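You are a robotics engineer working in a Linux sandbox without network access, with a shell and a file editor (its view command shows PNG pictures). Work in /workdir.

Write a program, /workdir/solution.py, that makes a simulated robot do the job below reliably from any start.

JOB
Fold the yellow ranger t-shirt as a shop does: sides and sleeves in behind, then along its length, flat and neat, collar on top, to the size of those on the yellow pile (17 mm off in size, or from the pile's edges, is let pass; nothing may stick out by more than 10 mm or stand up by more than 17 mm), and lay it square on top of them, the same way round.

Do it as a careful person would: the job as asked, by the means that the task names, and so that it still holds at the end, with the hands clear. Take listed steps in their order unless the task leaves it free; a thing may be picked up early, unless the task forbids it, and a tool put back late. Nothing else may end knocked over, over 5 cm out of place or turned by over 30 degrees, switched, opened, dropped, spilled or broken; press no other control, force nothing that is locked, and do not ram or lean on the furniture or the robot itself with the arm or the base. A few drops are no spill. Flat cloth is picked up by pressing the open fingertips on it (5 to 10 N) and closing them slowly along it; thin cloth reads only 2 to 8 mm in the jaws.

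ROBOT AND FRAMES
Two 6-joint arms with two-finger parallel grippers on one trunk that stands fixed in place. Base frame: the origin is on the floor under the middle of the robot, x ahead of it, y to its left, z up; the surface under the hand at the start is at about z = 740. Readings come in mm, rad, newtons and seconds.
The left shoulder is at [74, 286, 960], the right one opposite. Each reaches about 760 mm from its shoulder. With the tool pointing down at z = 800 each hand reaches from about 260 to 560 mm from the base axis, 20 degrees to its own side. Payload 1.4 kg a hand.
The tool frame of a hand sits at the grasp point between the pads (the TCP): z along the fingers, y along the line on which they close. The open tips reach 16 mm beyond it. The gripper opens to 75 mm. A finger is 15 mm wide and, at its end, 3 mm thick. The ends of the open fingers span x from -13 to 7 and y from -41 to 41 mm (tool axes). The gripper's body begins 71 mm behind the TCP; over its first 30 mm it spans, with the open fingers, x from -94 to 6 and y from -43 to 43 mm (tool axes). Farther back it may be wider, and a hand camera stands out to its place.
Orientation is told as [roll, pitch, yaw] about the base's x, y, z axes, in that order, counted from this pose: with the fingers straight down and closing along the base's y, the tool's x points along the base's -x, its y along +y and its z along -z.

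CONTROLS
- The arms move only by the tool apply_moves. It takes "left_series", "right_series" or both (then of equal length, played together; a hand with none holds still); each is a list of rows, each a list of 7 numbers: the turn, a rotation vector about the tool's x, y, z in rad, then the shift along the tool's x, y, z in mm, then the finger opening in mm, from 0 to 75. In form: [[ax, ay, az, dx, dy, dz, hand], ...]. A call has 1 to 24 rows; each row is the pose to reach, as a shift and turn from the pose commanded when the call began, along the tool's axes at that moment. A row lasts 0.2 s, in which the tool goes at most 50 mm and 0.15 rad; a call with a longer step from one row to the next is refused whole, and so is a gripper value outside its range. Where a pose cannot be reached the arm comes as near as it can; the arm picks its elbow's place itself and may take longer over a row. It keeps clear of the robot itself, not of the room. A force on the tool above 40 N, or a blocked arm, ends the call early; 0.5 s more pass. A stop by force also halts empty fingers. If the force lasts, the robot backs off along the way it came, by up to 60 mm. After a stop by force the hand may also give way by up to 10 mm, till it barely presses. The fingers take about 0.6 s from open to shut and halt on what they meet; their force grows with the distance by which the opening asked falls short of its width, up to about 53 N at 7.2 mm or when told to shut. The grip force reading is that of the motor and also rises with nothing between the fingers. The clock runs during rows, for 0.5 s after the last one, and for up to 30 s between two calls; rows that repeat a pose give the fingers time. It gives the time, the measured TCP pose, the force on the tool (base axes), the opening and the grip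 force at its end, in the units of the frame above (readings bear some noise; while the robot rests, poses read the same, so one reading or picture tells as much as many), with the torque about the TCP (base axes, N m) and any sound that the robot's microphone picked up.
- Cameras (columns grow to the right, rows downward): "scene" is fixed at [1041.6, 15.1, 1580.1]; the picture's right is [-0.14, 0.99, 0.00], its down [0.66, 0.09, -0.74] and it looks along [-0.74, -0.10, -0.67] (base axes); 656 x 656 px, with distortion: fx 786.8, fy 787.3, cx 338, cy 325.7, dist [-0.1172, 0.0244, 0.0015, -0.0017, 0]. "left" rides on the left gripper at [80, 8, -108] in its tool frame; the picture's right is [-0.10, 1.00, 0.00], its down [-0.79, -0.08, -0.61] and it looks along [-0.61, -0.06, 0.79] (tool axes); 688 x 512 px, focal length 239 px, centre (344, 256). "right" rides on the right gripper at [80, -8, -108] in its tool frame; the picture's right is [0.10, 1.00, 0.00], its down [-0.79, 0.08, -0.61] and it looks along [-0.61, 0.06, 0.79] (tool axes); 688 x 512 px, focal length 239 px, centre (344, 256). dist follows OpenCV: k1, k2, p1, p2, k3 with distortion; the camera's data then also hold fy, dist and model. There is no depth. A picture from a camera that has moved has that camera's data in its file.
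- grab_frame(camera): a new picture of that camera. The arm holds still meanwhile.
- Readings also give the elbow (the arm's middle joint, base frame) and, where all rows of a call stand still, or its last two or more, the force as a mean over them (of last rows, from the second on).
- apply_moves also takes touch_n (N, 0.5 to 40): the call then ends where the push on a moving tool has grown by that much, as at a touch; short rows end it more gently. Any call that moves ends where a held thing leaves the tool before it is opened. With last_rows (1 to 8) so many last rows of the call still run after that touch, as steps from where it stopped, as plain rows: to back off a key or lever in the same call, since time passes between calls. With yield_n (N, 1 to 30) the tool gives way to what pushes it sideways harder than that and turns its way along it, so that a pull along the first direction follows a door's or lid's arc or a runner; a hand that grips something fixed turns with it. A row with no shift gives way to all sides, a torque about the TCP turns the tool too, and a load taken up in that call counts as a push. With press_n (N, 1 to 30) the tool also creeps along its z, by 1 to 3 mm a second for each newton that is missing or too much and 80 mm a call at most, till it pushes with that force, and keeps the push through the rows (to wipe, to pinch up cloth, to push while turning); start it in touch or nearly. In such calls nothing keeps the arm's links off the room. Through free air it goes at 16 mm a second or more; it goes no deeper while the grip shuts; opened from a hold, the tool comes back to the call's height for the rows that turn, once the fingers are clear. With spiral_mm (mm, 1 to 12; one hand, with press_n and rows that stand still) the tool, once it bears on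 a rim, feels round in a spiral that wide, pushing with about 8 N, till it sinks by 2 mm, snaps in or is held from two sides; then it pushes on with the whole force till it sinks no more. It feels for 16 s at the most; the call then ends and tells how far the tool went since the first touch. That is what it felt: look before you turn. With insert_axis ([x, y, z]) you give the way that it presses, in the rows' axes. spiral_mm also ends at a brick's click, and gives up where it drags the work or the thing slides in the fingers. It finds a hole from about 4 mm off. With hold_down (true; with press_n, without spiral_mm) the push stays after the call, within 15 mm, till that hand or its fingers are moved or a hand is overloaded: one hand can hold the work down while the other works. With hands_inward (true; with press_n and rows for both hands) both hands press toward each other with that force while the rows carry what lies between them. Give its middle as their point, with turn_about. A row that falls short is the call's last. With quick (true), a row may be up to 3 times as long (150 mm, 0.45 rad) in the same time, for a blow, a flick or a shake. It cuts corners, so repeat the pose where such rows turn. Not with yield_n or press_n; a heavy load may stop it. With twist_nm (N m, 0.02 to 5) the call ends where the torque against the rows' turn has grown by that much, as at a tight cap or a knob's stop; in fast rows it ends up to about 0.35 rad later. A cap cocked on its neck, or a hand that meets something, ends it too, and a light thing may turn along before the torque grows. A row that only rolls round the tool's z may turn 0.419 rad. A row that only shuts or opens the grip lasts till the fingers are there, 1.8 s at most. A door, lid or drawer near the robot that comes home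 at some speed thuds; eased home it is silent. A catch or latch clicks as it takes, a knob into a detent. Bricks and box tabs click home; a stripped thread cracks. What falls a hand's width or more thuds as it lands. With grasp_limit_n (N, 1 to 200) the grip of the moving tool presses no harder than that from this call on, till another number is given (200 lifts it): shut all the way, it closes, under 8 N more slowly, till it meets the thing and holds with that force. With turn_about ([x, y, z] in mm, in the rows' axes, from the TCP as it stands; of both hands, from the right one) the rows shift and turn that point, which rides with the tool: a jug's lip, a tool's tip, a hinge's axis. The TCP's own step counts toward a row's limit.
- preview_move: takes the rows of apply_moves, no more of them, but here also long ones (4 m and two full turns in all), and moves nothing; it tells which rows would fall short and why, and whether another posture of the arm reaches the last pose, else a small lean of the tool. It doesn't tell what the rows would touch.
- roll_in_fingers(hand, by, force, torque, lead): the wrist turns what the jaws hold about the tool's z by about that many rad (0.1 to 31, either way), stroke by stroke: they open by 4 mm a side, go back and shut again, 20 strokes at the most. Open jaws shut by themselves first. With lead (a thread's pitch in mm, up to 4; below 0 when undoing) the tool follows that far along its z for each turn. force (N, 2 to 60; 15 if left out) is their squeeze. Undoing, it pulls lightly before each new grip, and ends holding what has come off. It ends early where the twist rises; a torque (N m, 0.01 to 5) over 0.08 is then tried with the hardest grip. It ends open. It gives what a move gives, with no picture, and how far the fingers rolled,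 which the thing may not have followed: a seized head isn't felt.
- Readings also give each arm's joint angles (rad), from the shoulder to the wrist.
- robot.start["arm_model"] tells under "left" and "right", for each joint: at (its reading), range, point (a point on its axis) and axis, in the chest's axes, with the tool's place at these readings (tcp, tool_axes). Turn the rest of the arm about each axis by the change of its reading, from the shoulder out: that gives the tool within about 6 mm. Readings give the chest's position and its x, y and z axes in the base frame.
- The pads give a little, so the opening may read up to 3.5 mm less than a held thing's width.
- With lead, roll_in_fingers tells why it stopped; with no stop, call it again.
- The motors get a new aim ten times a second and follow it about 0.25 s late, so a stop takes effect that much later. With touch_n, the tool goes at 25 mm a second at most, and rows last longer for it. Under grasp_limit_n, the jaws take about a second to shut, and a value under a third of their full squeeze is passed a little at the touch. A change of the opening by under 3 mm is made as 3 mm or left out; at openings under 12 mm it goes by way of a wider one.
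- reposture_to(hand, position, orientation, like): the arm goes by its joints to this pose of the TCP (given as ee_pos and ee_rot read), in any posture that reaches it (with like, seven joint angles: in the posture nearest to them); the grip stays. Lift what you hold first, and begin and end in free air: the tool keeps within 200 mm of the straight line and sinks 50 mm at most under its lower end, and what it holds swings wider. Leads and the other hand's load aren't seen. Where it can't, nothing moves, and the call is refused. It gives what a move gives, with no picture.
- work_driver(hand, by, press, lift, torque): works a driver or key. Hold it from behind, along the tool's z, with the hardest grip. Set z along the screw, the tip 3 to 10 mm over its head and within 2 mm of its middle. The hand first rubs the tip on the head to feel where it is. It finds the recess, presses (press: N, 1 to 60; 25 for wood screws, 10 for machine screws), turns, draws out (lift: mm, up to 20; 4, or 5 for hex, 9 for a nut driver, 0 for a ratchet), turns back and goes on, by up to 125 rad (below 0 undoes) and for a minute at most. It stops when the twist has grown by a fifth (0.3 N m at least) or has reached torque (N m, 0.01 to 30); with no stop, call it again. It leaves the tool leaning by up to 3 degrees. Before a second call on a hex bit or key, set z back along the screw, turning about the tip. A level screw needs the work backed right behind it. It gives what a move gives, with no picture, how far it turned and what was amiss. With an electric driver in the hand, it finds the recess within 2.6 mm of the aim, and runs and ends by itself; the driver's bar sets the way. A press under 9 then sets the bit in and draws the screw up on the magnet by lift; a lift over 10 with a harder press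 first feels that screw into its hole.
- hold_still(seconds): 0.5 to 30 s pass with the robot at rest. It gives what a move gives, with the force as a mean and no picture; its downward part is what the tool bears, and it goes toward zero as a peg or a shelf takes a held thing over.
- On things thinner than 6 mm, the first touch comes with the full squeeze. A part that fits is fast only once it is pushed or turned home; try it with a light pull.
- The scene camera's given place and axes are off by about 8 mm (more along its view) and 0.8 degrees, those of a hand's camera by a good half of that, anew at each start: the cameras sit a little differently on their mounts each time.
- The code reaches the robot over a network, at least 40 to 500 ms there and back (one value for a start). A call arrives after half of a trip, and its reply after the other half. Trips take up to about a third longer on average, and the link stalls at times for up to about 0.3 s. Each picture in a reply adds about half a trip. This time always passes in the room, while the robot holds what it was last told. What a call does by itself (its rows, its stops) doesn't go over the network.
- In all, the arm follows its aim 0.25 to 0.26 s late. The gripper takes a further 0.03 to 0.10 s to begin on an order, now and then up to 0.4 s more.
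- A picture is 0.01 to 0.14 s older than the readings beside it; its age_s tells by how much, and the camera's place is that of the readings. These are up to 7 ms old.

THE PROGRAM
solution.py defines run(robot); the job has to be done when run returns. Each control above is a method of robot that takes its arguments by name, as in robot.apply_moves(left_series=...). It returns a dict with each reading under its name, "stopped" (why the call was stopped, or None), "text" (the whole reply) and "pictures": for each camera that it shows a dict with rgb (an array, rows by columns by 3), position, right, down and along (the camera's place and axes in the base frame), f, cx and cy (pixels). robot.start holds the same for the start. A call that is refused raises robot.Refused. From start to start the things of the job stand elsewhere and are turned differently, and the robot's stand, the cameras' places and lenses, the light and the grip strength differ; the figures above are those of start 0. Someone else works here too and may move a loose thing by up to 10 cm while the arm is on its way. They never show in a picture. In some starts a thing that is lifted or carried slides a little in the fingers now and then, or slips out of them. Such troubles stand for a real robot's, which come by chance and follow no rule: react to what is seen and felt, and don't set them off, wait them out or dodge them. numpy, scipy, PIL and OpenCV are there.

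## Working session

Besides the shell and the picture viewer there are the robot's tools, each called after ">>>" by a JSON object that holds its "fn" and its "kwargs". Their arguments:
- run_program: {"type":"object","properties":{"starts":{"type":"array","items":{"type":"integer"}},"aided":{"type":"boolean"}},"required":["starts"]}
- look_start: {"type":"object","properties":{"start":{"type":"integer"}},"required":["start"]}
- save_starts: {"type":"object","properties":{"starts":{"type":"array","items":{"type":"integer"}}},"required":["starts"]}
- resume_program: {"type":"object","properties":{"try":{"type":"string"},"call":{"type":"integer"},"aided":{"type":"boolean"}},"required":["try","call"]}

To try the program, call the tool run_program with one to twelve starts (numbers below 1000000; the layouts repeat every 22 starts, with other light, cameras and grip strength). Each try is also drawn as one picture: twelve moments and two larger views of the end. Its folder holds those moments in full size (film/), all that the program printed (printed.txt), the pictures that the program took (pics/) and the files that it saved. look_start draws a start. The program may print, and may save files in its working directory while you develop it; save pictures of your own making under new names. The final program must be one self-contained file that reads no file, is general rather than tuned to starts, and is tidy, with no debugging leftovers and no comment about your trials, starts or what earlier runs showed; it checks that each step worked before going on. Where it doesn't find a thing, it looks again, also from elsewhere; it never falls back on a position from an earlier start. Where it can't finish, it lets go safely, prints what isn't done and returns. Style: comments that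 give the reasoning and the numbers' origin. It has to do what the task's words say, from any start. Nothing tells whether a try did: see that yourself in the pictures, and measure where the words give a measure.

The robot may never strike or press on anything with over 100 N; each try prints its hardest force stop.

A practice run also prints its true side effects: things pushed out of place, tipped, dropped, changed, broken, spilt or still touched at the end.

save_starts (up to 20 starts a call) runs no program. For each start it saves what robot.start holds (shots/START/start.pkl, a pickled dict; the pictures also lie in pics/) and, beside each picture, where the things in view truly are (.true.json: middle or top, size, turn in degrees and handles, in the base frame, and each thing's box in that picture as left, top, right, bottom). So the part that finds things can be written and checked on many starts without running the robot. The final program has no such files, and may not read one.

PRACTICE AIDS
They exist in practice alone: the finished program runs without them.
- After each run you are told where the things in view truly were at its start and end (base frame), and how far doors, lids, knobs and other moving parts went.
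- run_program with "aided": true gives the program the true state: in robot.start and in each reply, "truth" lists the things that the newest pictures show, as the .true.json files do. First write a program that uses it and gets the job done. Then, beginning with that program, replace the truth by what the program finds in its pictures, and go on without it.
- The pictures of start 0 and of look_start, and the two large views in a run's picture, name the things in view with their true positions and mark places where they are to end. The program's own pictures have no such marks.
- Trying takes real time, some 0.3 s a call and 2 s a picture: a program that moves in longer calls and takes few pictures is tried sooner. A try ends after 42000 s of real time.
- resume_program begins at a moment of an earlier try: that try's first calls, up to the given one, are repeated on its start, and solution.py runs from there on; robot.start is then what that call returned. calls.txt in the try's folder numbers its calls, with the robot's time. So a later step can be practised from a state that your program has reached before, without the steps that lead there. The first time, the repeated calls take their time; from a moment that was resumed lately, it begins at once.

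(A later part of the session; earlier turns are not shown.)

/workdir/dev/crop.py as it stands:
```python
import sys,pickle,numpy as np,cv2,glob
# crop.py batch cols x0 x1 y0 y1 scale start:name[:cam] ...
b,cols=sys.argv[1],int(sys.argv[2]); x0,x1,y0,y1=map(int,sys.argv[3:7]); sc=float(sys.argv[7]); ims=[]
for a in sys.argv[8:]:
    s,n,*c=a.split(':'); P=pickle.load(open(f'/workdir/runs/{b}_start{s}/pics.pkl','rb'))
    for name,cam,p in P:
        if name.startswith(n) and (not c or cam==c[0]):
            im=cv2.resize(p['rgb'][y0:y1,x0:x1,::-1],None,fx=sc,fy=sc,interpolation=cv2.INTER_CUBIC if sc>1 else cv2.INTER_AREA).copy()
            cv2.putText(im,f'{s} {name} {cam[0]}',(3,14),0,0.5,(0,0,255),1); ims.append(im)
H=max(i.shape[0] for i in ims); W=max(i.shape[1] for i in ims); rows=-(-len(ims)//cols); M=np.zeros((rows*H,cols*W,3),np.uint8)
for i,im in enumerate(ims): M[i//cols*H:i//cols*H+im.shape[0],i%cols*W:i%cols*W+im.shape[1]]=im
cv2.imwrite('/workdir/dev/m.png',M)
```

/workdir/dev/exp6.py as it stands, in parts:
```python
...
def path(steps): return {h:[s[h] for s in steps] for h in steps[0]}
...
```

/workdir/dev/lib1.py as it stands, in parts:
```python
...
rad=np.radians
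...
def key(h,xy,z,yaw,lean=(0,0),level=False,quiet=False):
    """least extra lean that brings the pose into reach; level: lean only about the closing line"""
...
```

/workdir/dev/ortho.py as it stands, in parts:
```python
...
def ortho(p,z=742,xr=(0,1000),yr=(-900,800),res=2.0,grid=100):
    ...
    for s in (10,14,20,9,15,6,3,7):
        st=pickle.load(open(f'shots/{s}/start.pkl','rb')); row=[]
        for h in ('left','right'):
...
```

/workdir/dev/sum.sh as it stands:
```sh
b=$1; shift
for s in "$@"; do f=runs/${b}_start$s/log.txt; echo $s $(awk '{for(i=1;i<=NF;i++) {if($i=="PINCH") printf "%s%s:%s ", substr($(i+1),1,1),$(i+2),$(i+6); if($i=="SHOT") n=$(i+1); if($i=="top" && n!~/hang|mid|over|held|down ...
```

View /workdir/dev/m.png

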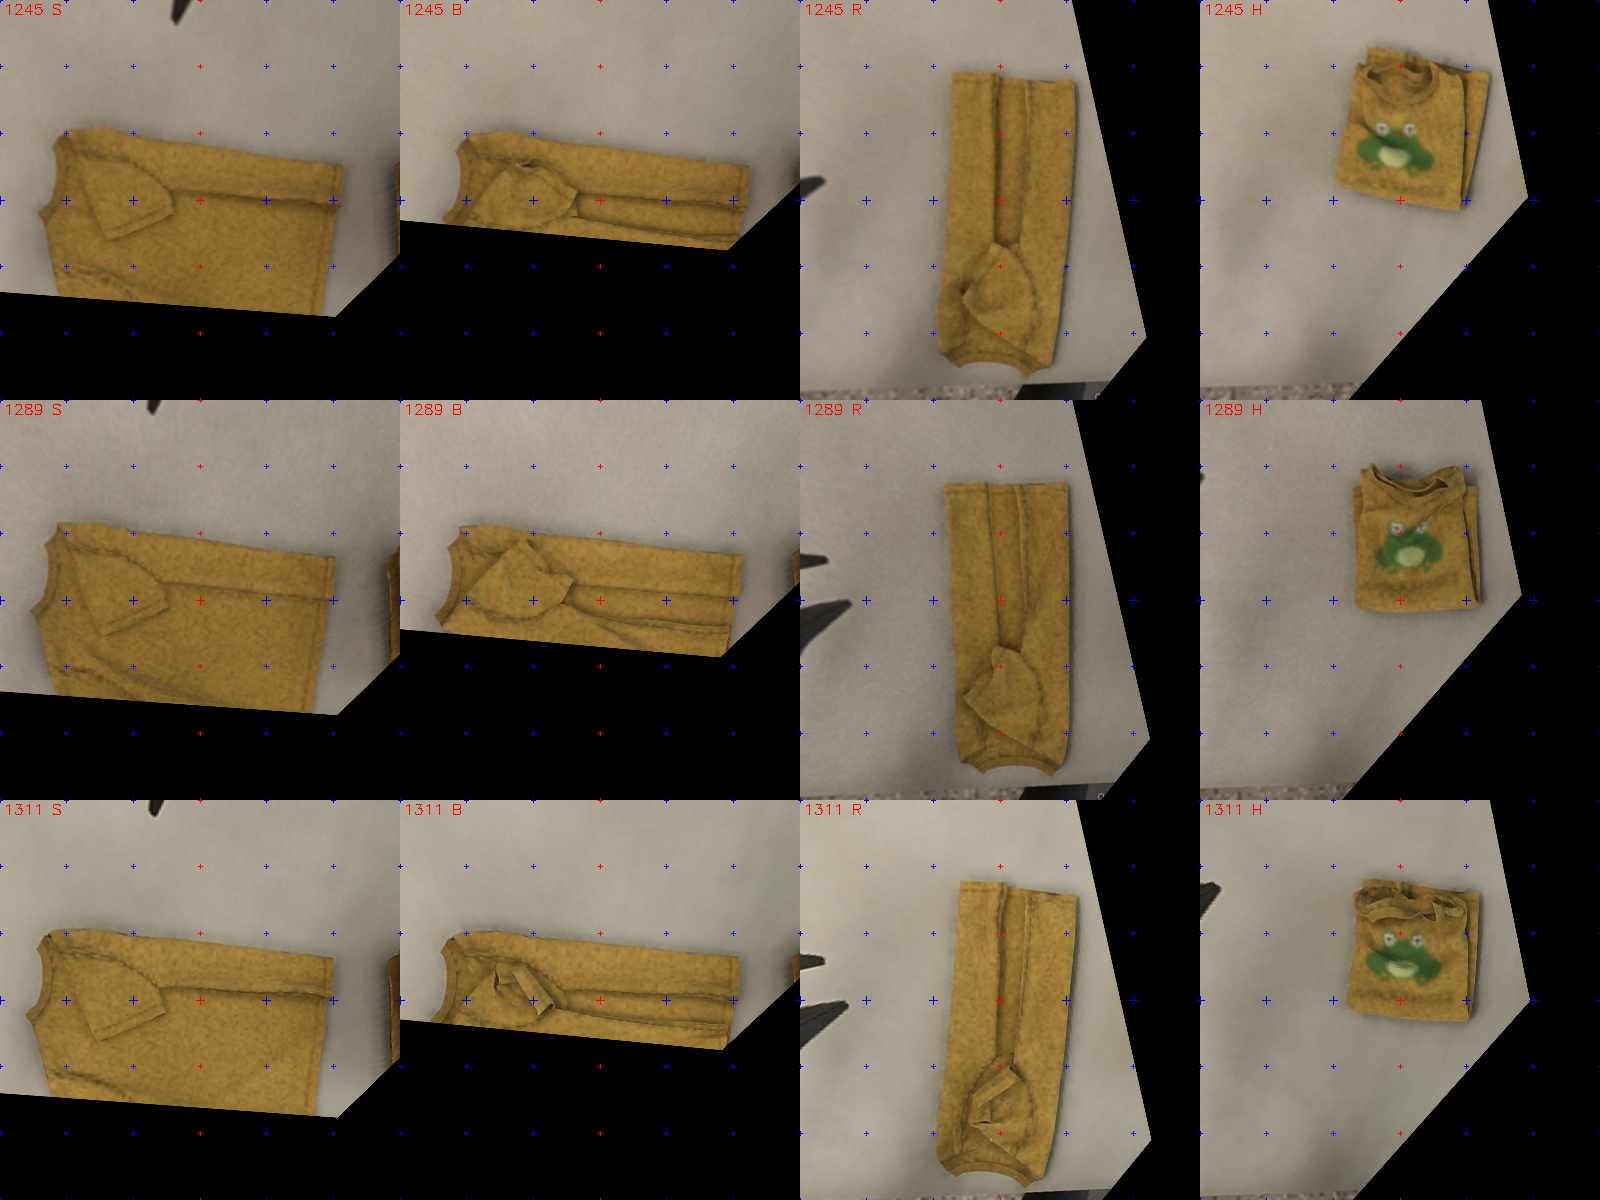

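```bash
cd /workdir && ls runs | cut -c1-3 | uniq -c | tr '\n' ' '; for d in runs/00[5-9]*; do [ -f $d/log.txt ] && echo $d $(tail -1 $d/log.txt | cut -c1-12); done | head -20; cut -c1-150 runs/015_start1311/log.txt | awk 'NR>48'; python3 dev/crop.py 015 4 94 594 0 400 0.8 1311:under 1311:over 1311:down 1311:end 1399:over:right 1399:end
```

```text
      1 002       1 004       4 005       1 006      11 007       1 008      10 009      10 010      10 011       8 012       4 013      12 014      12 015 runs/007_start118 2.4 w 1
runs/007_start140 2.5 w 1
runs/007_start162 2.4 w 1
runs/007_start184 2.6 w 1
runs/007_start206 2.3 w 1
runs/007_start228 2.3 w 1
runs/007_start30 2.6 w 1
runs/007_start52 2.9 w 1
runs/007_start74 2.7 w 2
runs/007_start8 2.8 w 2
runs/007_start96 2.8 w 2
runs/008_start8 5.1 w 6
runs/009_start10 15.6 w 178
runs/009_start106
runs/009_start150 61.0 w1121
runs/009_start172 63.9 w1180
runs/009_start18
runs/009_start32 26.2 w 608
runs/009_start40
runs/009_start54
 91.8 w1943 jump | l 305,422,999 e 5,2,-1 r -1,0,0 F 1,-1,0 g 12.6 0N  
 93.5 w1944 jump | r 462,-74,1082 e 0,0,12 r 2,-1,0 F -3,-2,-1 g 12.6 0N  
 93.5 w1946 SHOT R own [[674,-26,759],[656,-67,756],[330,13,761],[321,-70,745]] neck [245,11,742] top 775.0 open 0.5 cor [[657,-132],[681,39],[240,68]
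 93.5 w1946 strip [675. -47.] 174 [  4.   9. 445. 437.] [-86.  86. -67.  67.]
 96.0 w1948 jump | l 282,64,808 e 6,-1,4 r -1,0,0 F -3,0,2 g 12.6 0N  
 98.2 w1950 jump | r 264,-72,802 e 3,-2,-2 r 0,1,0 F 5,2,0 g 12.6 0N  
 99.5 w1958 hover | l 278,64,758 e 2,-1,4 r -1,0,0 F -2,1,2 g 66.4 0N  
100.7 w1990 trim | l 279,63,750 e 5,-3,7 r -1,0,0 F 1,0,3 g 66.4 0N  
102.2 w2037 press | l 284,59,749 e 9,-7,5 r -2,-1,1 F -2,2,8 g 66.4 0N  
105.2 w2118 shut | l 313,47,750 e 6,-15,6 r -1,-3,1 F -5,2,10 g 4.8 55N  
105.2 w2118 PINCH left 0 op 66 gap 4.8 55.1
107.0 w2177 hover | r 265,-70,757 e 4,0,3 r 1,0,0 F 1,0,2 g 66.0 0N  
108.2 w2209 trim | r 263,-69,748 e 5,2,3 r 1,0,0 F 0,-2,3 g 66.0 0N  
109.7 w2253 press | r 264,-67,747 e 6,3,2 r 1,-1,-1 F -1,-3,12 g 66.0 0N  
112.6 w2364 shut | r 298,-59,748 e 7,15,3 r 1,-4,-1 F -4,0,8 g 4.0 54N  
112.6 w2364 PINCH right 0 op 66 gap 4.0 54.5
112.6 w2414 SHOT heldH own [[668,-24,759],[651,-67,758],[337,14,769],[325,-60,748]] neck [274,8,748] top 776.0 open 0.45 cor [[652,-131],[676,41],[322
115.3 w2483 unload | l 303,60,769 e -5,-2,-15 r 1,-1,0 F 0,-1,-4 g 4.8 55N | r 286,-73,769 e -6,1,-16 r -1,0,0 F 2,3,-3 g 4.0 54N  
117.8 w2584 go | l 473,41,823 e -1,-2,5 r -1,0,0 F -9,2,1 g 4.8 55N | r 459,-91,820 e -1,1,2 r 1,0,0 F -9,-2,0 g 4.0 55N  
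117.8 w2620 SHOT halfH own [[663,-19,759],[646,-63,759],[487,6,758],[461,-80,790]] neck [447,-11,823] top 843.0 open 0.32 cor [[648,-125],[670,46],[41
121.6 w2701 go | l 623,21,771 e -2,-6,14 r 0,-1,1 F -14,3,3 g 4.8 54N | r 607,-106,765 e -3,2,8 r 0,0,0 F -15,-2,3 g 4.0 55N  
123.3 w2762 release | l 643,21,766 e -13,-4,-76 r 0,0,0 F 0,0,-2 g 31.8 0N | r 632,-109,765 e -9,3,-74 r 1,0,0 F -7,0,2 g 32.0 0N  ['left hand out of 
125.3 w2825 jump | l 304,420,1003 e 4,0,3 r 0,0,1 F 4,1,4 g 31.8 0N  
127.1 w2868 jump | r 573,-72,1082 e 0,2,12 r 1,-1,1 F -4,-3,-2 g 32.0 0N  
127.1 w2879 SHOT H own [[672,-17,757],[654,-59,753],[583,-4,749],[595,-92,756]] neck [612,-30,785] top 812.0 open 0.24 cor [[653,-126],[682,47],[488,6
127.1 w2879 packet [478. -20.] -6 [ -1.   1. 186. 196.] [-87.  87. -88.  88.]
127.1 w2879 strip mode side
129.4 w2888 jump | r 583,-127,825 e 0,-4,1 r 1,0,0 F -10,-1,0 g 32.0 0N  
130.9 w2889 near | r 584,-126,779 e 2,-2,5 r 0,-1,0 F -13,-1,3 g 60.0 0N  
132.6 w2891 feel | r 584,-126,768 e 2,-2,28 r -1,-1,0 F -4,-3,7 g 60.0 0N  
133.7 w2892 ease | r 585,-126,769 e 2,-2,5 r -1,-1,0 F 10,0,0 g 60.0 0N  
135.6 w2915 scoop | r 590,-68,770 e 2,-1,5 r 0,0,0 F 11,-2,2 g 60.0 0N  
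135.6 w2928 SHOT under own [[673,-16,757],[655,-57,753],[584,-4,749],[597,-87,771]] neck [613,-30,781] top 809.0 open 0.23 cor [[646,-123],[682,47],[4
138.3 w2993 shut | r 588,-80,758 e 2,8,9 r -2,0,0 F 9,1,1 g 8.6 56N  
138.3 w2993 PINCH right 0 op 60 gap 8.6
144.1 w3232 go | r 383,-148,846 e -4,0,-1 r 1,0,1 F -6,1,0 g 8.2 55N  
146.2 w3270 go | r 441,-240,849 e -2,0,2 r 0,0,2 F -9,3,1 g 8.2 54N  
146.2 w3294 SHOT over own [[511,-221,768],[498,-242,806],[425,-195,783],[452,-252,860]] neck [518,-224,792] top 878.0 open 0.17 cor [[384,-301],[539,-
150.2 w3354 go | r 447,-432,825 e -3,10,11 r -2,1,3 F -8,9,1 g 8.2 55N  
150.2 w3365 SHOT down own [[529,-355,813],[511,-407,813],[437,-350,811],[454,-441,838]] neck [531,-386,810] top 853.0 open 0.22 cor [[381,-432],[528,-
152.8 w3404 open | r 451,-457,830 e 3,34,-83 r 0,-1,0 F -10,8,0 g 38.2 0N  ['right hand out of reach, approached as far as the arm can: row 5 (row 5: 
154.5 w3425 jump | r 403,-385,1064 e 3,-1,4 r 0,-1,0 F -2,0,-1 g 38.2 0N  
154.5 w3430 SHOT end own [[529,-354,812],[511,-406,813],[437,-349,812],[455,-445,833]] neck [531,-385,810] top 849.0 open 0.22 cor [[397,-448],[529,-4
156.9 w3431 jump | r 457,-186,858 e 4,-1,8 r -1,0,0 F 0,0,2 g 38.2 0N  
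156.9 w3433 SHOT end2 own [[529,-354,812],[511,-406,813],[437,-349,812],[455,-445,833]] neck [531,-385,810] top 849.0 open 0.22 cor [[397,-448],[529,-
```

View /workdir/runs/015_start1311/film.png

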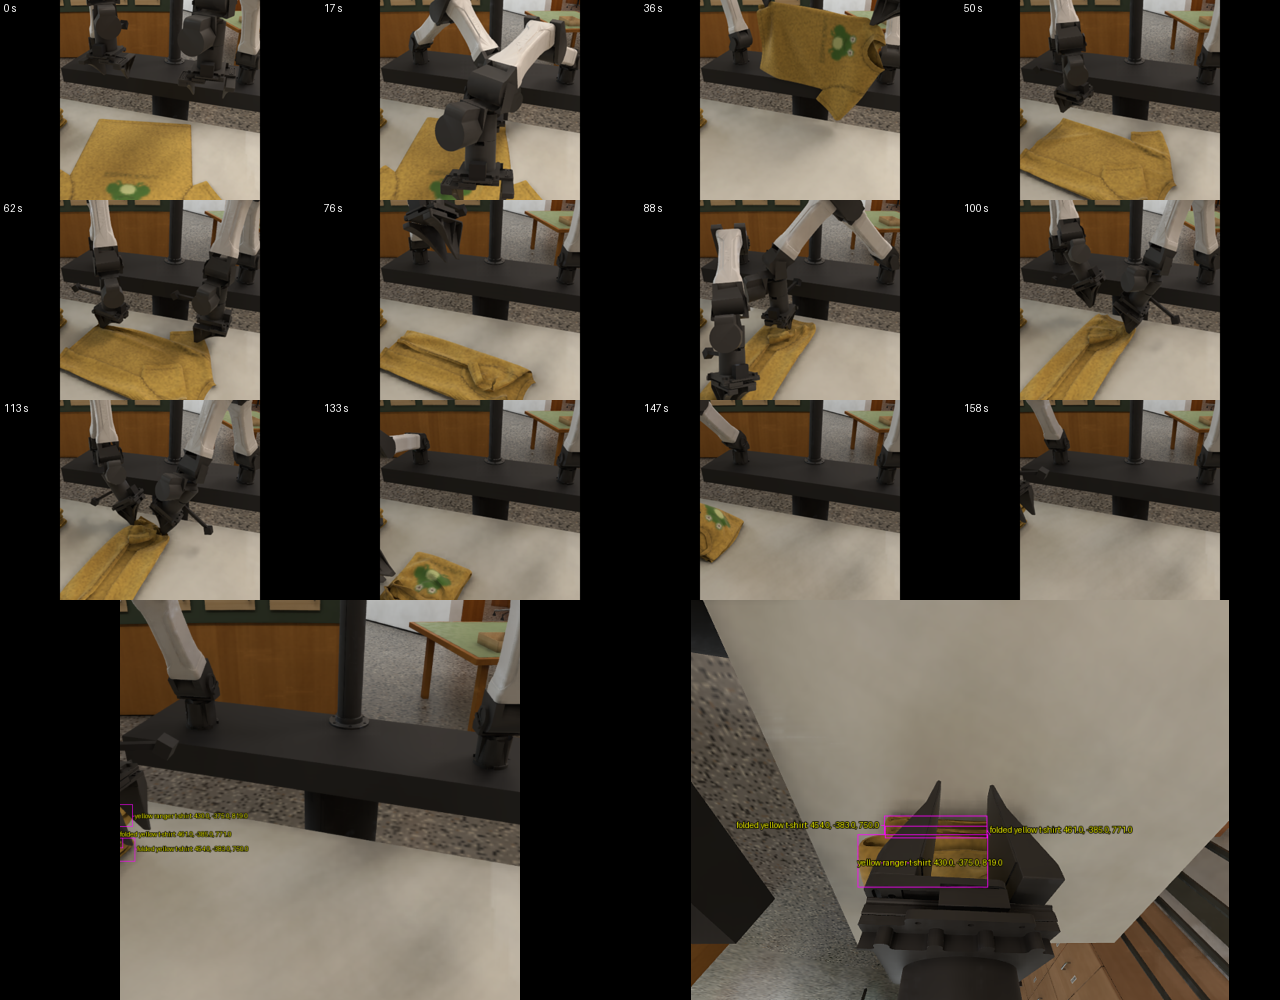

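```bash
cd /workdir && python3 dev/crop.py 015 4 94 594 0 400 0.8 1311:over 1311:down 1311:end 1399:over:right 1399:down 1399:end; bash dev/sum.sh 015 $(seq 1157 22 1399) | cut -c1-130
```

```text
1157 r0:4.2 l0:3.9 S:762 r0:3.1 l0:3.1 B:769 R:768 l0:5.2 r0:4.9 halfH:822 H:783 under:784 r0:0.0 end:783 frame [ 459. -206.] 79.9
1179 r0:3.1 l0:5.2 S:764 r0:3.2 l0:2.9 B:781 R:774 l0:3.6 r0:3.6 halfH:848 H:809 under:809 r0:7.5 end:860 frame [ 457. -202.] 77.7
1201 r0:4.2 l0:4.0 S:761 r0:3.4 l0:3.8 B:770 R:767 l0:0.0 l1:0.0 l2:0.0 frame [ 455. -205.] 79.0 sleeve 347 251 strip [ 450. -214.
1223 r0:3.9 l0:4.2 S:766 r0:3.1 l0:3.4 B:780 R:780 l0:5.0 r0:4.2 halfH:849 H:791 under:793 r0:8.7 end:865 frame [ 456. -205.] 79.5
1245 r0:4.2 l0:4.6 S:763 r0:3.4 l0:3.4 B:772 R:772 l0:4.6 r0:2.7 halfH:818 H:783 under:783 r0:0.0 end:783 frame [ 455. -205.] 79.3
1267 r0:4.4 l0:4.6 S:760 r0:2.8 l0:3.9 B:771 R:769 l0:3.2 r0:0.0 r1:0.0 r2:0.0 frame [ 463. -206.] 79.5 sleeve 341 243 strip [ 450
1289 r0:3.6 l0:3.9 S:759 r0:3.4 l0:3.4 B:770 R:770 l0:3.9 r0:4.8 halfH:874 H:803 under:803 r0:3.9 end:838 frame [ 455. -200.] 79.3
1311 r0:4.0 l0:4.4 S:763 r0:3.2 l0:3.4 B:776 R:775 l0:4.8 r0:4.0 halfH:843 H:812 under:809 r0:8.6 end:849 frame [ 466. -200.] 81.7
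1333 r0:3.6 l0:4.9 S:764 r0:4.4 l0:4.0 B:766 R:765 l0:0.7 l1:1.7 r0:4.2 halfH:819 H:804 under:804 r0:4.4 end:844 frame [ 459. -198
1355 r0:3.8 l0:3.3 S:765 r0:3.4 l0:3.4 B:771 R:768 l0:3.9 r0:2.5 halfH:838 H:791 under:789 r0:8.2 end:852 frame [ 461. -201.] 78.9
1377 r0:4.3 l0:4.3 S:765 r0:2.6 l0:3.6 B:769 R:769 l0:3.3 r0:4.3 halfH:877 H:799 under:799 r0:0.0 end:799 frame [ 456. -204.] 79.8
1399 r0:4.3 l0:3.9 S:762 r0:3.5 l0:3.5 B:767 R:767 l0:4.3 r0:0.0 r1:1.6 halfH:847 H:811 under:808 r0:10.1 end:867 frame [ 456. -20
```

View /workdir/dev/m.png

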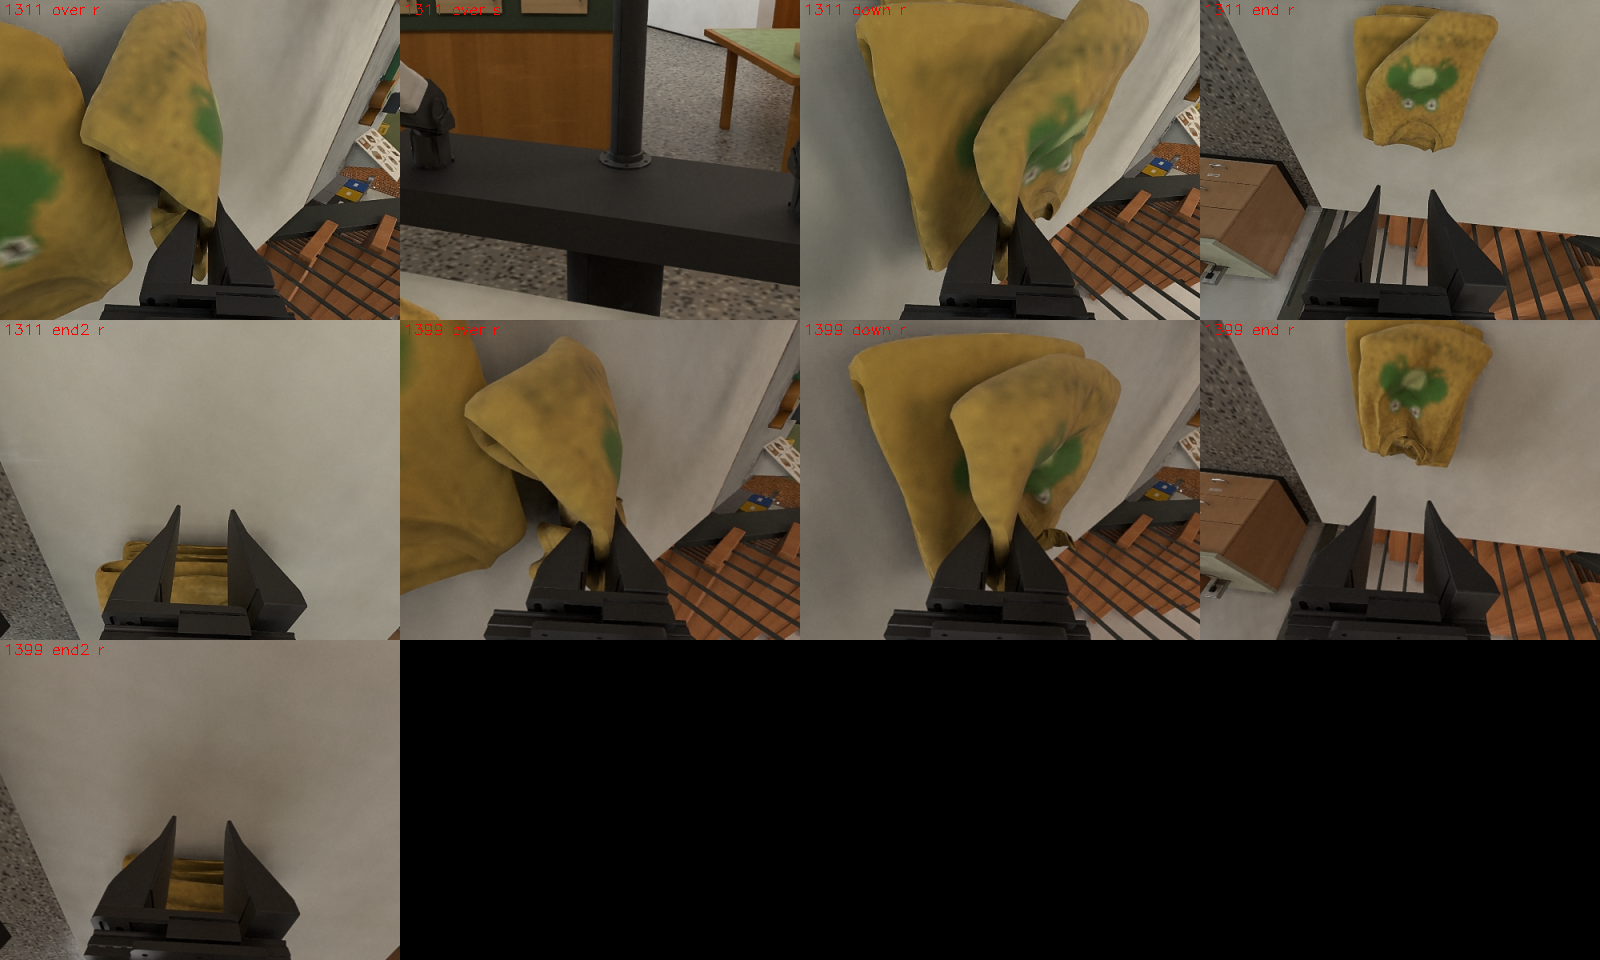

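```bash
cd /workdir && cat dev/tab3.py | head -40; grep -h "left the tool" runs/*/log.txt | grep -v "shut" | cut -c1-170 | head; cat > /tmp/r.py <<'E'
exec(open('/workdir/dev/lib1.py').read())
for yc in (-30,0,40):
  for lam in (25,33,42):
    out=[]
    for x in (600,630,660):
        r=[]
        for h,s in (('left',1),('right',-1)):
            k=key(h,(x,yc+s*75),760,-s*np.pi/2,np.array([0,-s])*rad(lam),quiet=True); r.append(np.degrees(k[4:]).round().astype(int).tolist())
        out.append(r)
    print(yc,lam,out)
E
python3 /tmp/r.py; python3 dev/tab3.py 2>&1 | tail -25
```

```text
import json,numpy as np
M={}; exec(open('/workdir/dev/lib1.py').read(),M); globals().update(M)
for n in range(22):
    T={}
    for k in (n,n+22):
      for c in('scene','left','right'):
        try:
            for t in json.load(open(f'/workdir/shots/{k}/pics/000_{c}.true.json'))['things']: T[str(t['centre'])]=t
        except FileNotFoundError: pass
    P=[t for t in T.values() if 'folded' in t['name']]
    if not P: continue
    p=max(P,key=lambda t:t['centre'][2]); pc=np.array(p['centre'][:2]); pth=rad(p['yaw']+90); pu=unit(pth)
    e=pc-pu*90; o=[]
    for dy in(-90,90):
        o.append(' '.join('%5.2f'%slack('right',np.r_[e,815,pth+rad(dy),pu*rad(l)]) for l in(0,20,40,60)))
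    f=pc+pu*150; k=key('right',f,1000,pth-np.pi/2,quiet=True)
    print(n,e.round(),round(np.degrees(pth)),' | '.join(o),'far lean',round(np.degrees(np.hypot(*k[4:]))),round(slack('right',k),2))
-30 25 [[[11, -30], [8, 28]], [[16, -32], [13, 30]], [[22, -34], [21, 32]]]
-30 33 [[[7, -36], [6, 35]], [[15, -40], [11, 37]], [[20, -42], [19, 39]]]
-30 42 [[[5, -45], [4, 43]], [[11, -47], [9, 45]], [[18, -50], [17, 48]]]
0 25 [[[9, -29], [9, 29]], [[15, -31], [15, 31]], [[21, -33], [21, 33]]]
0 33 [[[7, -36], [7, 36]], [[13, -38], [13, 38]], [[19, -40], [19, 40]]]
0 42 [[[6, -44], [6, 44]], [[11, -46], [11, 46]], [[17, -48], [17, 48]]]
40 25 [[[8, -28], [11, 30]], [[13, -29], [16, 33]], [[19, -31], [24, 36]]]
40 33 [[[6, -35], [9, 37]], [[11, -37], [15, 40]], [[17, -38], [20, 42]]]
40 42 [[[4, -43], [5, 45]], [[10, -45], [13, 48]], [[17, -47], [18, 50]]]
0 [ 276. -543.] -30  0.69  0.63  0.31  0.08 |  0.22  0.19  0.13 -0.12 far lean 30 0.04
1 [ 284. -531.] 29  0.66  0.74  0.73  0.57 | -0.86 -1.07 -1.00 -0.66 far lean 14 0.04
2 [ 265. -450.] -25  0.67  0.33  0.01 -0.23 |  0.39  0.24 -0.11 -1.60 far lean 16 0.02
3 [ 356. -335.] 18  0.73  0.57  0.28  0.08 |  0.12  0.06  0.02 -0.20 far lean 24 0.03
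4 [ 208. -409.] -2  0.45  0.24  0.09  0.09 |  0.03 -0.16 -0.52 -0.96 far lean 8 0.05
5 [ 244. -531.] 15  0.70  0.84  0.82  0.82 | -0.68 -0.91 -1.16 -0.82 far lean 14 0.06
6 [ 297. -407.] -23  0.59  0.30 -0.04 -0.48 |  0.55  0.29 -0.06 -0.66 far lean 16 0.01
7 [ 324. -465.] -12  0.71  0.59  0.28  0.06 |  0.19  0.15  0.08 -0.17 far lean 26 0.01
8 [ 262. -478.] 5  0.75  0.61  0.45  0.39 | -0.27 -0.45 -0.63 -0.81 far lean 14 0.01
10 [ 305. -450.] -15  0.75  0.47  0.16 -0.07 |  0.27  0.24 -0.01 -0.35 far lean 22 0.02
11 [ 288. -328.] -11  0.53  0.18 -0.16 -2.05 |  0.55  0.21 -0.11 -1.09 far lean 12 0.04
12 [ 351. -359.] -5  0.66  0.46  0.11 -0.14 |  0.44  0.41  0.04 -0.22 far lean 24 0.02
13 [ 360. -383.] -1  0.72  0.56  0.23 -0.01 |  0.29  0.27  0.08 -0.18 far lean 26 0.0
14 [ 310. -295.] 6  0.63  0.29 -0.05 -0.35 |  0.50  0.25 -0.11 -1.42 far lean 16 0.04
15 [ 304. -647.] 19  0.22  0.30  0.33  0.29 | -0.85 -1.00 -1.16 -0.94 far lean 32 0.03
16 [ 311. -410.] -6  0.76  0.43  0.13 -0.09 |  0.26  0.22 -0.05 -0.59 far lean 20 0.03
17 [ 332. -500.] 13  0.64  0.91  0.74  0.63 | -0.36 -0.49 -0.60 -0.63 far lean 26 0.01
18 [ 255. -419.] 11  0.64  0.43  0.28  0.25 | -0.17 -0.37 -0.62 -0.98 far lean 10 0.01
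19 [ 424. -443.] -32  0.34  0.33  0.33  0.14 |  0.53  0.73  0.50  0.25 far lean 40 0.02
20 [ 406. -532.] -13  0.37  0.76  0.70  0.45 |  0.15  0.12  0.12  0.19 far lean 48 0.04
21 [ 273. -321.] -9  0.47  0.14 -0.19 -1.78 |  0.49  0.16 -0.15 -2.56 far lean 10 0.02
```

```bash
cd /workdir && cat > /tmp/m.py <<'E'
import sys; sys.path.insert(0,'/workdir/dev')
from ortho import *
ims=[]
for s in range(22):
    st=pickle.load(open(f'shots/{s}/start.pkl','rb')); row=[]
    for h in ('left','right'): row.append(ortho(st['pictures'][h],res=5,xr=(0,1000),yr=(-850,650)))
    im=np.hstack([row[0][:,:140],row[1][:,140:]]); cv2.putText(im,str(s),(5,20),0,.7,(0,0,255),2); cv2.line(im,(0,160),(300,160),(0,255,0)); ims.append(im)
ims+= [ims[0]*0]*3
cv2.imwrite('dev/m.png',np.vstack([np.hstack(ims[i:i+5]) for i in range(0,25,5)]))
E
python3 /tmp/m.py
```

```text
(no output)
```

View /workdir/dev/m.png

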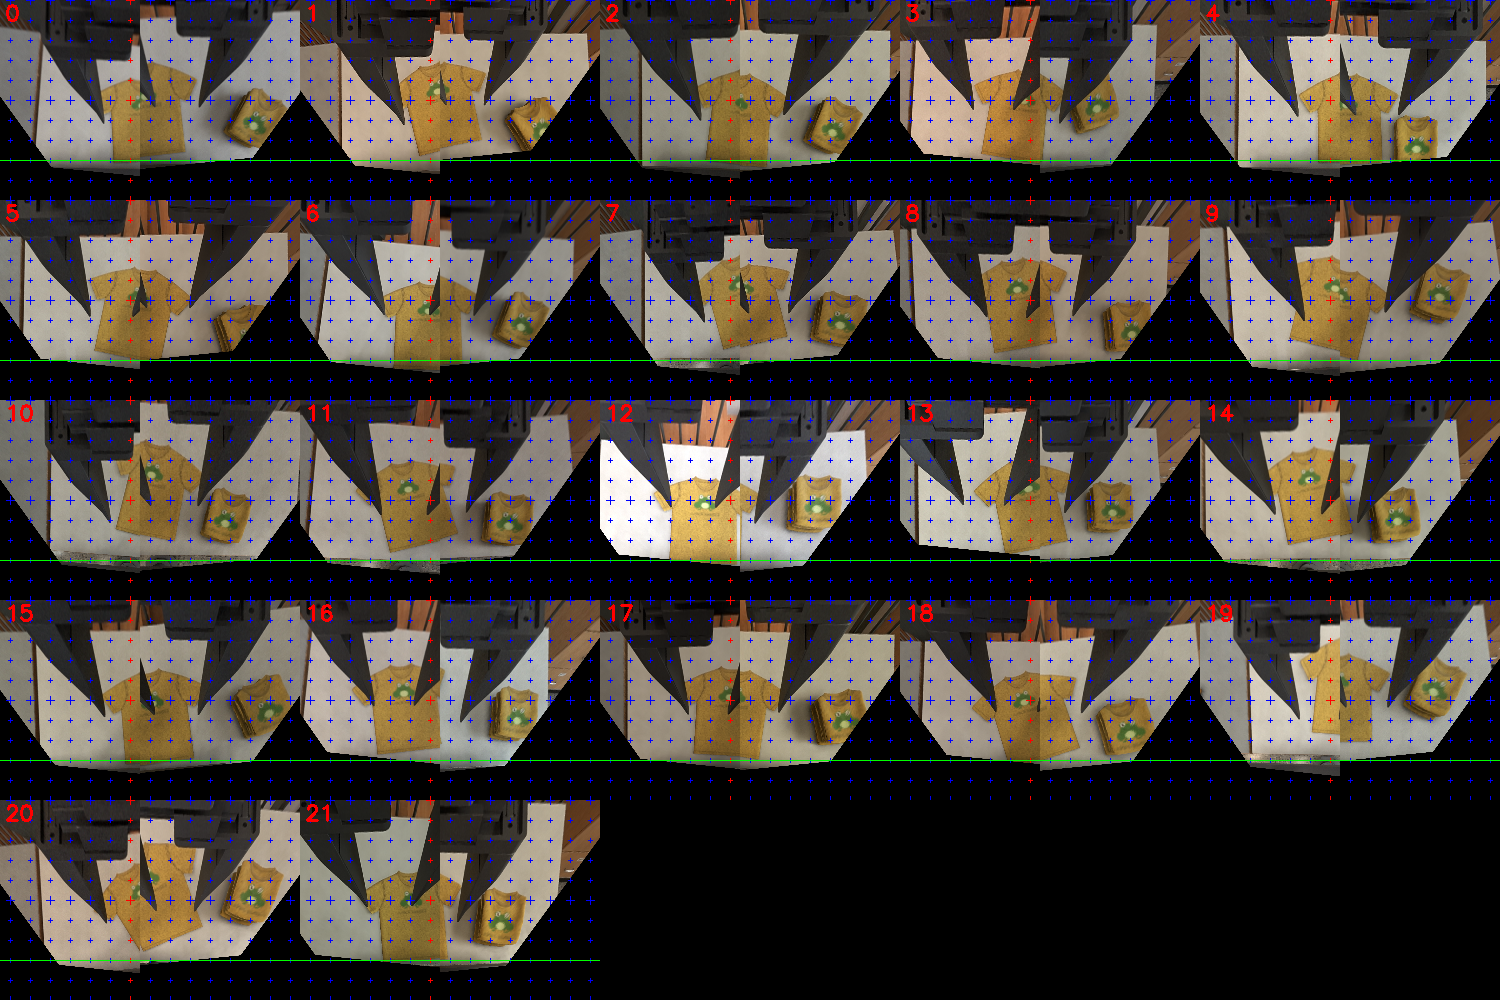

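```bash
cd /workdir && cat dev/t5.py; timeout 500 python3 dev/t5.py 2>&1 | tail -40 | cut -c1-200; python3 - <<'E'
import pickle
P=pickle.load(open('/workdir/runs/015_start1311/pics.pkl','rb'))
print({k:v for k,v in P[3][2].items() if k!='rgb'})
st=pickle.load(open('/workdir/shots/3/start.pkl','rb')); print(st.keys()); print({k:v for k,v in st['pictures']['left'].items() if k!='rgb'})
E
```

```text
import sys; sys.path.insert(0,'dev')
from vis import *
from scipy.optimize import least_squares
np.set_printoptions(precision=1,suppress=True,linewidth=170)
res=pickle.load(open('dev/cal.pkl','rb'))
half=np.array([(0,0),(0,166.4),(265,165.5),(249,200),(343,255.5),(400,156),(437,63),(448,53),(441,42),(436,22),(434,0)],float)
def full(half): return np.vstack([half[1:],(half[1:-1]*[1,-1])[::-1]])
G={}
for r in res: G.setdefault((r['s'],r['h']),[]).append(r)
arms={k:Arm(pickle.load(open(f'shots/{k[0]}/start.pkl','rb')),k[1]) for k in G}
for k,g in G.items():
    for r in g:
        p,R,r['J'],P=arms[k].fk(r['q'],True); r['ry']=r['ry'][::3]; r['ppm']=r['ppm'][::3]
        r['fkerr']=np.r_[p-r['tcp'],np.degrees(logm(R@r['R'].T))]
        rad=lambda a,b:np.hypot(*(P[a]-P[0])[:2])-np.hypot(*(P[b]-P[0])[:2])
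        r['tau']=np.array([0,(0.7*rad(2,1)+1.5*rad(3,1)+0.8*rad(5,1))/1000,(1.5*rad(3,2)+0.8*rad(5,2))/1000,0.8*rad(5,3)/1000,0,0])
print('fk err',np.std([r['fkerr'] for r in res],0),np.mean([r['fkerr'] for r in res],0))
def loc(r,x):
    dq=np.radians(x[:6]+r['tau']*np.r_[0,x[12:15],0,0]); d=r['J']@dq; E=expm(d[3:]); c=r['tcp']+d[:3]+E@(r['c']-r['tcp']+r['R']@x[6:9]); R=E@r['Rc']@expm(np.radians(x[9:12]))
    return (toplane(c,R,np.c_[r['ry'][:,:2]*(1+x[16]/100+x[17]/100*(r['ry'][:,:2]**2).sum(1))[:,None]+x[18:20]/100,r['ry'][:,2]],743)[:,:2]-r['hem'])@r['B'].T
X={k:np.zeros(20) for k in G}
sd=np.r_[[1.5]*6,[4]*3,[.6]*3,[1.5]*3,1,2,2,1,1]
for it in range(6):
    TP,TN=densify(full(half)); tree=cKDTree(TP)
    for k,g in G.items():
        I=[tree.query(loc(r,X[k]) if it else r['L'][::3])[1] for r in g]
        f=lambda x:np.concatenate([(((loc(r,x)-TP[i])*TN[i]).sum(1)-x[15]*r['ppm'])/(r['ppm']+.7) for r,i in zip(g,I)]+[x/sd*2])
        sol=least_squares(f,X[k],loss='soft_l1',f_scale=.5); X[k]=sol.x
        if it==5:
            print(k,'dq',sol.x[:6],'cam',sol.x[6:9],sol.x[9:12],'sag',sol.x[12:15],sol.x[15:],'rms %.2f'%np.sqrt(np.mean(sol.fun**2)))
            print('    per view mm',np.array([np.sqrt(np.mean(((loc(r,sol.x)-TP[i])*TN[i]).sum(1)**2)) for r,i in zip(g,I)]))
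            if 0: print('    tcp err',[(r['J']@np.radians(sol.x[:6]+r['tau']*np.r_[0,sol.x[12:15],0,0]))[:3].round() for r in g[7:11]])
    L=np.vstack([loc(r,X[k]) for k,g in G.items() for r in g]); W=np.concatenate([1/(r['ppm']+.7) for k,g in G.items() for r in g]); L[:,1]=abs(L[:,1])
    off=np.concatenate([X[k][15]*r['ppm'] for k,g in G.items() for r in g])
    def f(v):
        hf=half.copy(); hf[2:-1]=v.reshape(-1,2); a=hf[seg]; d=hf[seg+1]-a; d/=np.linalg.norm(d,axis=1)[:,None]
        return np.r_[((L-a)[:,1]*d[:,0]-(L-a)[:,0]*d[:,1]-off)*W,(v-half[2:-1].ravel())*.3]
    a=half[:-1];d=np.diff(half,axis=0); t=np.clip(((L[:,None]-a)*d).sum(2)/(d*d).sum(1),0,1); seg=np.linalg.norm(L[:,None]-a-t[...,None]*d,axis=2).argmin(1)
    half[2:-1]=least_squares(f,half[2:-1].ravel(),loss='soft_l1',f_scale=.5).x.reshape(-1,2)
print(half.tolist() and half.round(1).tolist())
numpy/_core/fromnumeric.py:3860: RuntimeWarning: Mean of empty slice.
  return _methods._mean(a, axis=axis, dtype=dtype,
numpy/_core/_methods.py:144: RuntimeWarning: invalid value encountered in scalar divide
  ret = ret.dtype.type(ret / rcount)
fk err [0.3 0.2 0.3 0.  0.1 0.1] [ 0.  0.  0. -0. -0. -0.]
(5, 'left') dq [ 0.1 -0.   0.6 -1.4 -0.3 -0.2] cam [-5.9  5.8  6.8] [0.1 0.2 0.1] sag [0.2 0.6 1.7] [-0.2  1.6 -0.2 -0.   1.3] rms 0.58
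    per view mm [1.6 2.6 1.  1.2 1.  0.9 0.9 1.1 1.1 1.6 1.2 1.7 1.6 1.3]
(5, 'right') dq [-0.3 -0.1  0.6 -0.8 -0.5  0.2] cam [-6.8  2.1  8.6] [ 0.2 -0.2 -0.2] sag [0.1 0.6 4.3] [0.1 1.5 0.3 1.1 1.4] rms 0.64
    per view mm [0.9 2.1 1.8 2.1 1.4 0.7 1.5 1.5 0.6 2.  0.8 1.3 2.5 1.3]
(8, 'left') dq [-0.1  0.7 -0.8  0.8 -0.1 -2.1] cam [-4.2  4.3  1.2] [ 0.1 -0.4 -0.1] sag [-0.   0.2  1.2] [ 0.5  1.5  0.3 -0.4  1.3] rms 0.61
    per view mm [1.3 1.8 1.5 2.4 2.2 0.9 1.3 1.8 1.2 1.9 1.3 1.  1.8 1.2]
(8, 'right') dq [ 0.1  3.6 -1.5  0.7  0.9  0.2] cam [ -2.   -0.4 -11.3] [ 0.5 -0.1 -0. ] sag [-1.3  1.2 -3.4] [0.1 2.8 0.2 0.1 1.2] rms 0.75
    per view mm [1.6 3.1 1.7 1.8 1.8 1.1 2.1 1.4 1.6 2.  1.7 1.7 2.6 1.5]
(13, 'left') dq [ 0.6  2.1 -0.9  0.3  2.   0.8] cam [-11.5  -3.7  -2. ] [0.1 0.2 0.1] sag [-0.8  0.7 -0.1] [ 0.1  1.4  0.4 -0.   0.3] rms 0.60
    per view mm [0.7 3.  1.1 1.5 2.2 0.6 1.5 1.5 1.5 1.6 0.9 1.3 2.  1.4]
(13, 'right') dq [ 0.6  0.8 -0.8  0.   1.9  2.1] cam [ 2.   1.7 -7.6] [-0.5  0.1  0.1] sag [-0.2  1.2  5.7] [-0.4  1.2  0.1 -0.1  0.7] rms 0.49
    per view mm [1.7 3.6 1.6 1.2 0.8 1.2 0.9 0.9 1.  1.5 1.1 1.4 1.5 1.5]
(19, 'left') dq [ 0.1  7.6 -4.6  5.8  2.6  3.9] cam [ -1.2  -0.2 -15.3] [ 0.4 -0.7  1.3] sag [-2.5  0.6 -7.3] [-0.2  4.5  2.3 -0.2 -0.3] rms 1.17
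    per view mm [1.9 nan 2.4 3.4 3.9 2.2 1.9 1.1 2.3 3.5 2.2 3.8 5.2 2.8]
(19, 'right') dq [-0.3 -1.4  2.  -1.6 -0.3  5.3] cam [-3.3 -0.7  7. ] [-0.2  0.1  0.2] sag [ 0.5 -0.1  1.5] [-0.5  1.9  1.   0.4  0.7] rms 0.66
    per view mm [1.6 2.8 2.4 2.5 1.3 1.5 1.7 1.8 0.8 1.6 1.3 1.5 4.  2.1]
[[0.0, 0.0], [0.0, 166.4], [262.8, 165.8], [247.7, 205.0], [339.2, 263.6], [396.8, 163.4], [435.9, 65.9], [447.2, 54.9], [439.2, 40.8], [433.4, 14.5], [434.0, 0.0]]
{'position': array([291.8,  81.4, 868.8]), 'right': array([-0.9685,  0.2479,  0.0236]), 'down': array([0.2126, 0.7737, 0.5969]), 'along': array([ 0.1298,  0.5831, -0.802 ]), 'f': 239.0, 'cx': 344.0, 'cy': 256.0, 'age_s': 0.071}
dict_keys(['stopped', 'text', 't', 'left_ee_pos', 'left_ee_rot', 'left_wrist_force', 'left_torque', 'left_finger_gap', 'left_gripper_force', 'left_joint angles', 'left_elbow', 'right_ee_pos', 'right_ee_rot', 'right_wrist_force', 'right_torque', 'right_finger_gap', 'right_gripper_force', 'right_joint angles', 'right_elbow', 'chest position', 'chest axes', 'pictures', 'arm_model'])
{'position': array([ 253.1,  220.9, 1060.9]), 'right': array([ 0.0991,  0.9951, -0.0084]), 'down': array([ 0.7828, -0.0728,  0.6179]), 'along': array([ 0.6143, -0.0678, -0.7862]), 'f': 239.0, 'cx': 344.0, 'cy': 256.0, 'age_s': 0.015}
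```

```bash
cd /workdir && cat > /tmp/m.py <<'E'
import pickle,numpy as np,cv2
out=[]
for h in('left','right'):
    D=[]
    for s in range(40):
        st=pickle.load(open(f'shots/{s}/start.pkl','rb')); im=st['pictures'][h]['rgb'].astype(float)
        D.append(im.max(2)<75)
    M=(np.mean(D,0)*255).astype(np.uint8); out.append(cv2.cvtColor(M,cv2.COLOR_GRAY2BGR))
    p=st['pictures'][h]; print(h,st[h+'_finger_gap'])
a=[pickle.load(open(f'shots/{s}/start.pkl','rb'))['pictures'][h]['rgb'][...,::-1] for s,h in((12,'left'),(2,'right'))]
M=np.vstack([np.hstack(out),np.hstack(a)]).copy()
for x in range(0,688,100):
    for y in range(0,512,100):
        for o in (0,688): cv2.drawMarker(M,(x+o,y),(0,0,255),0,7)
cv2.imwrite('dev/m.png',M)
E
python3 /tmp/m.py
```

```text
left 75.0
right 75.0
```

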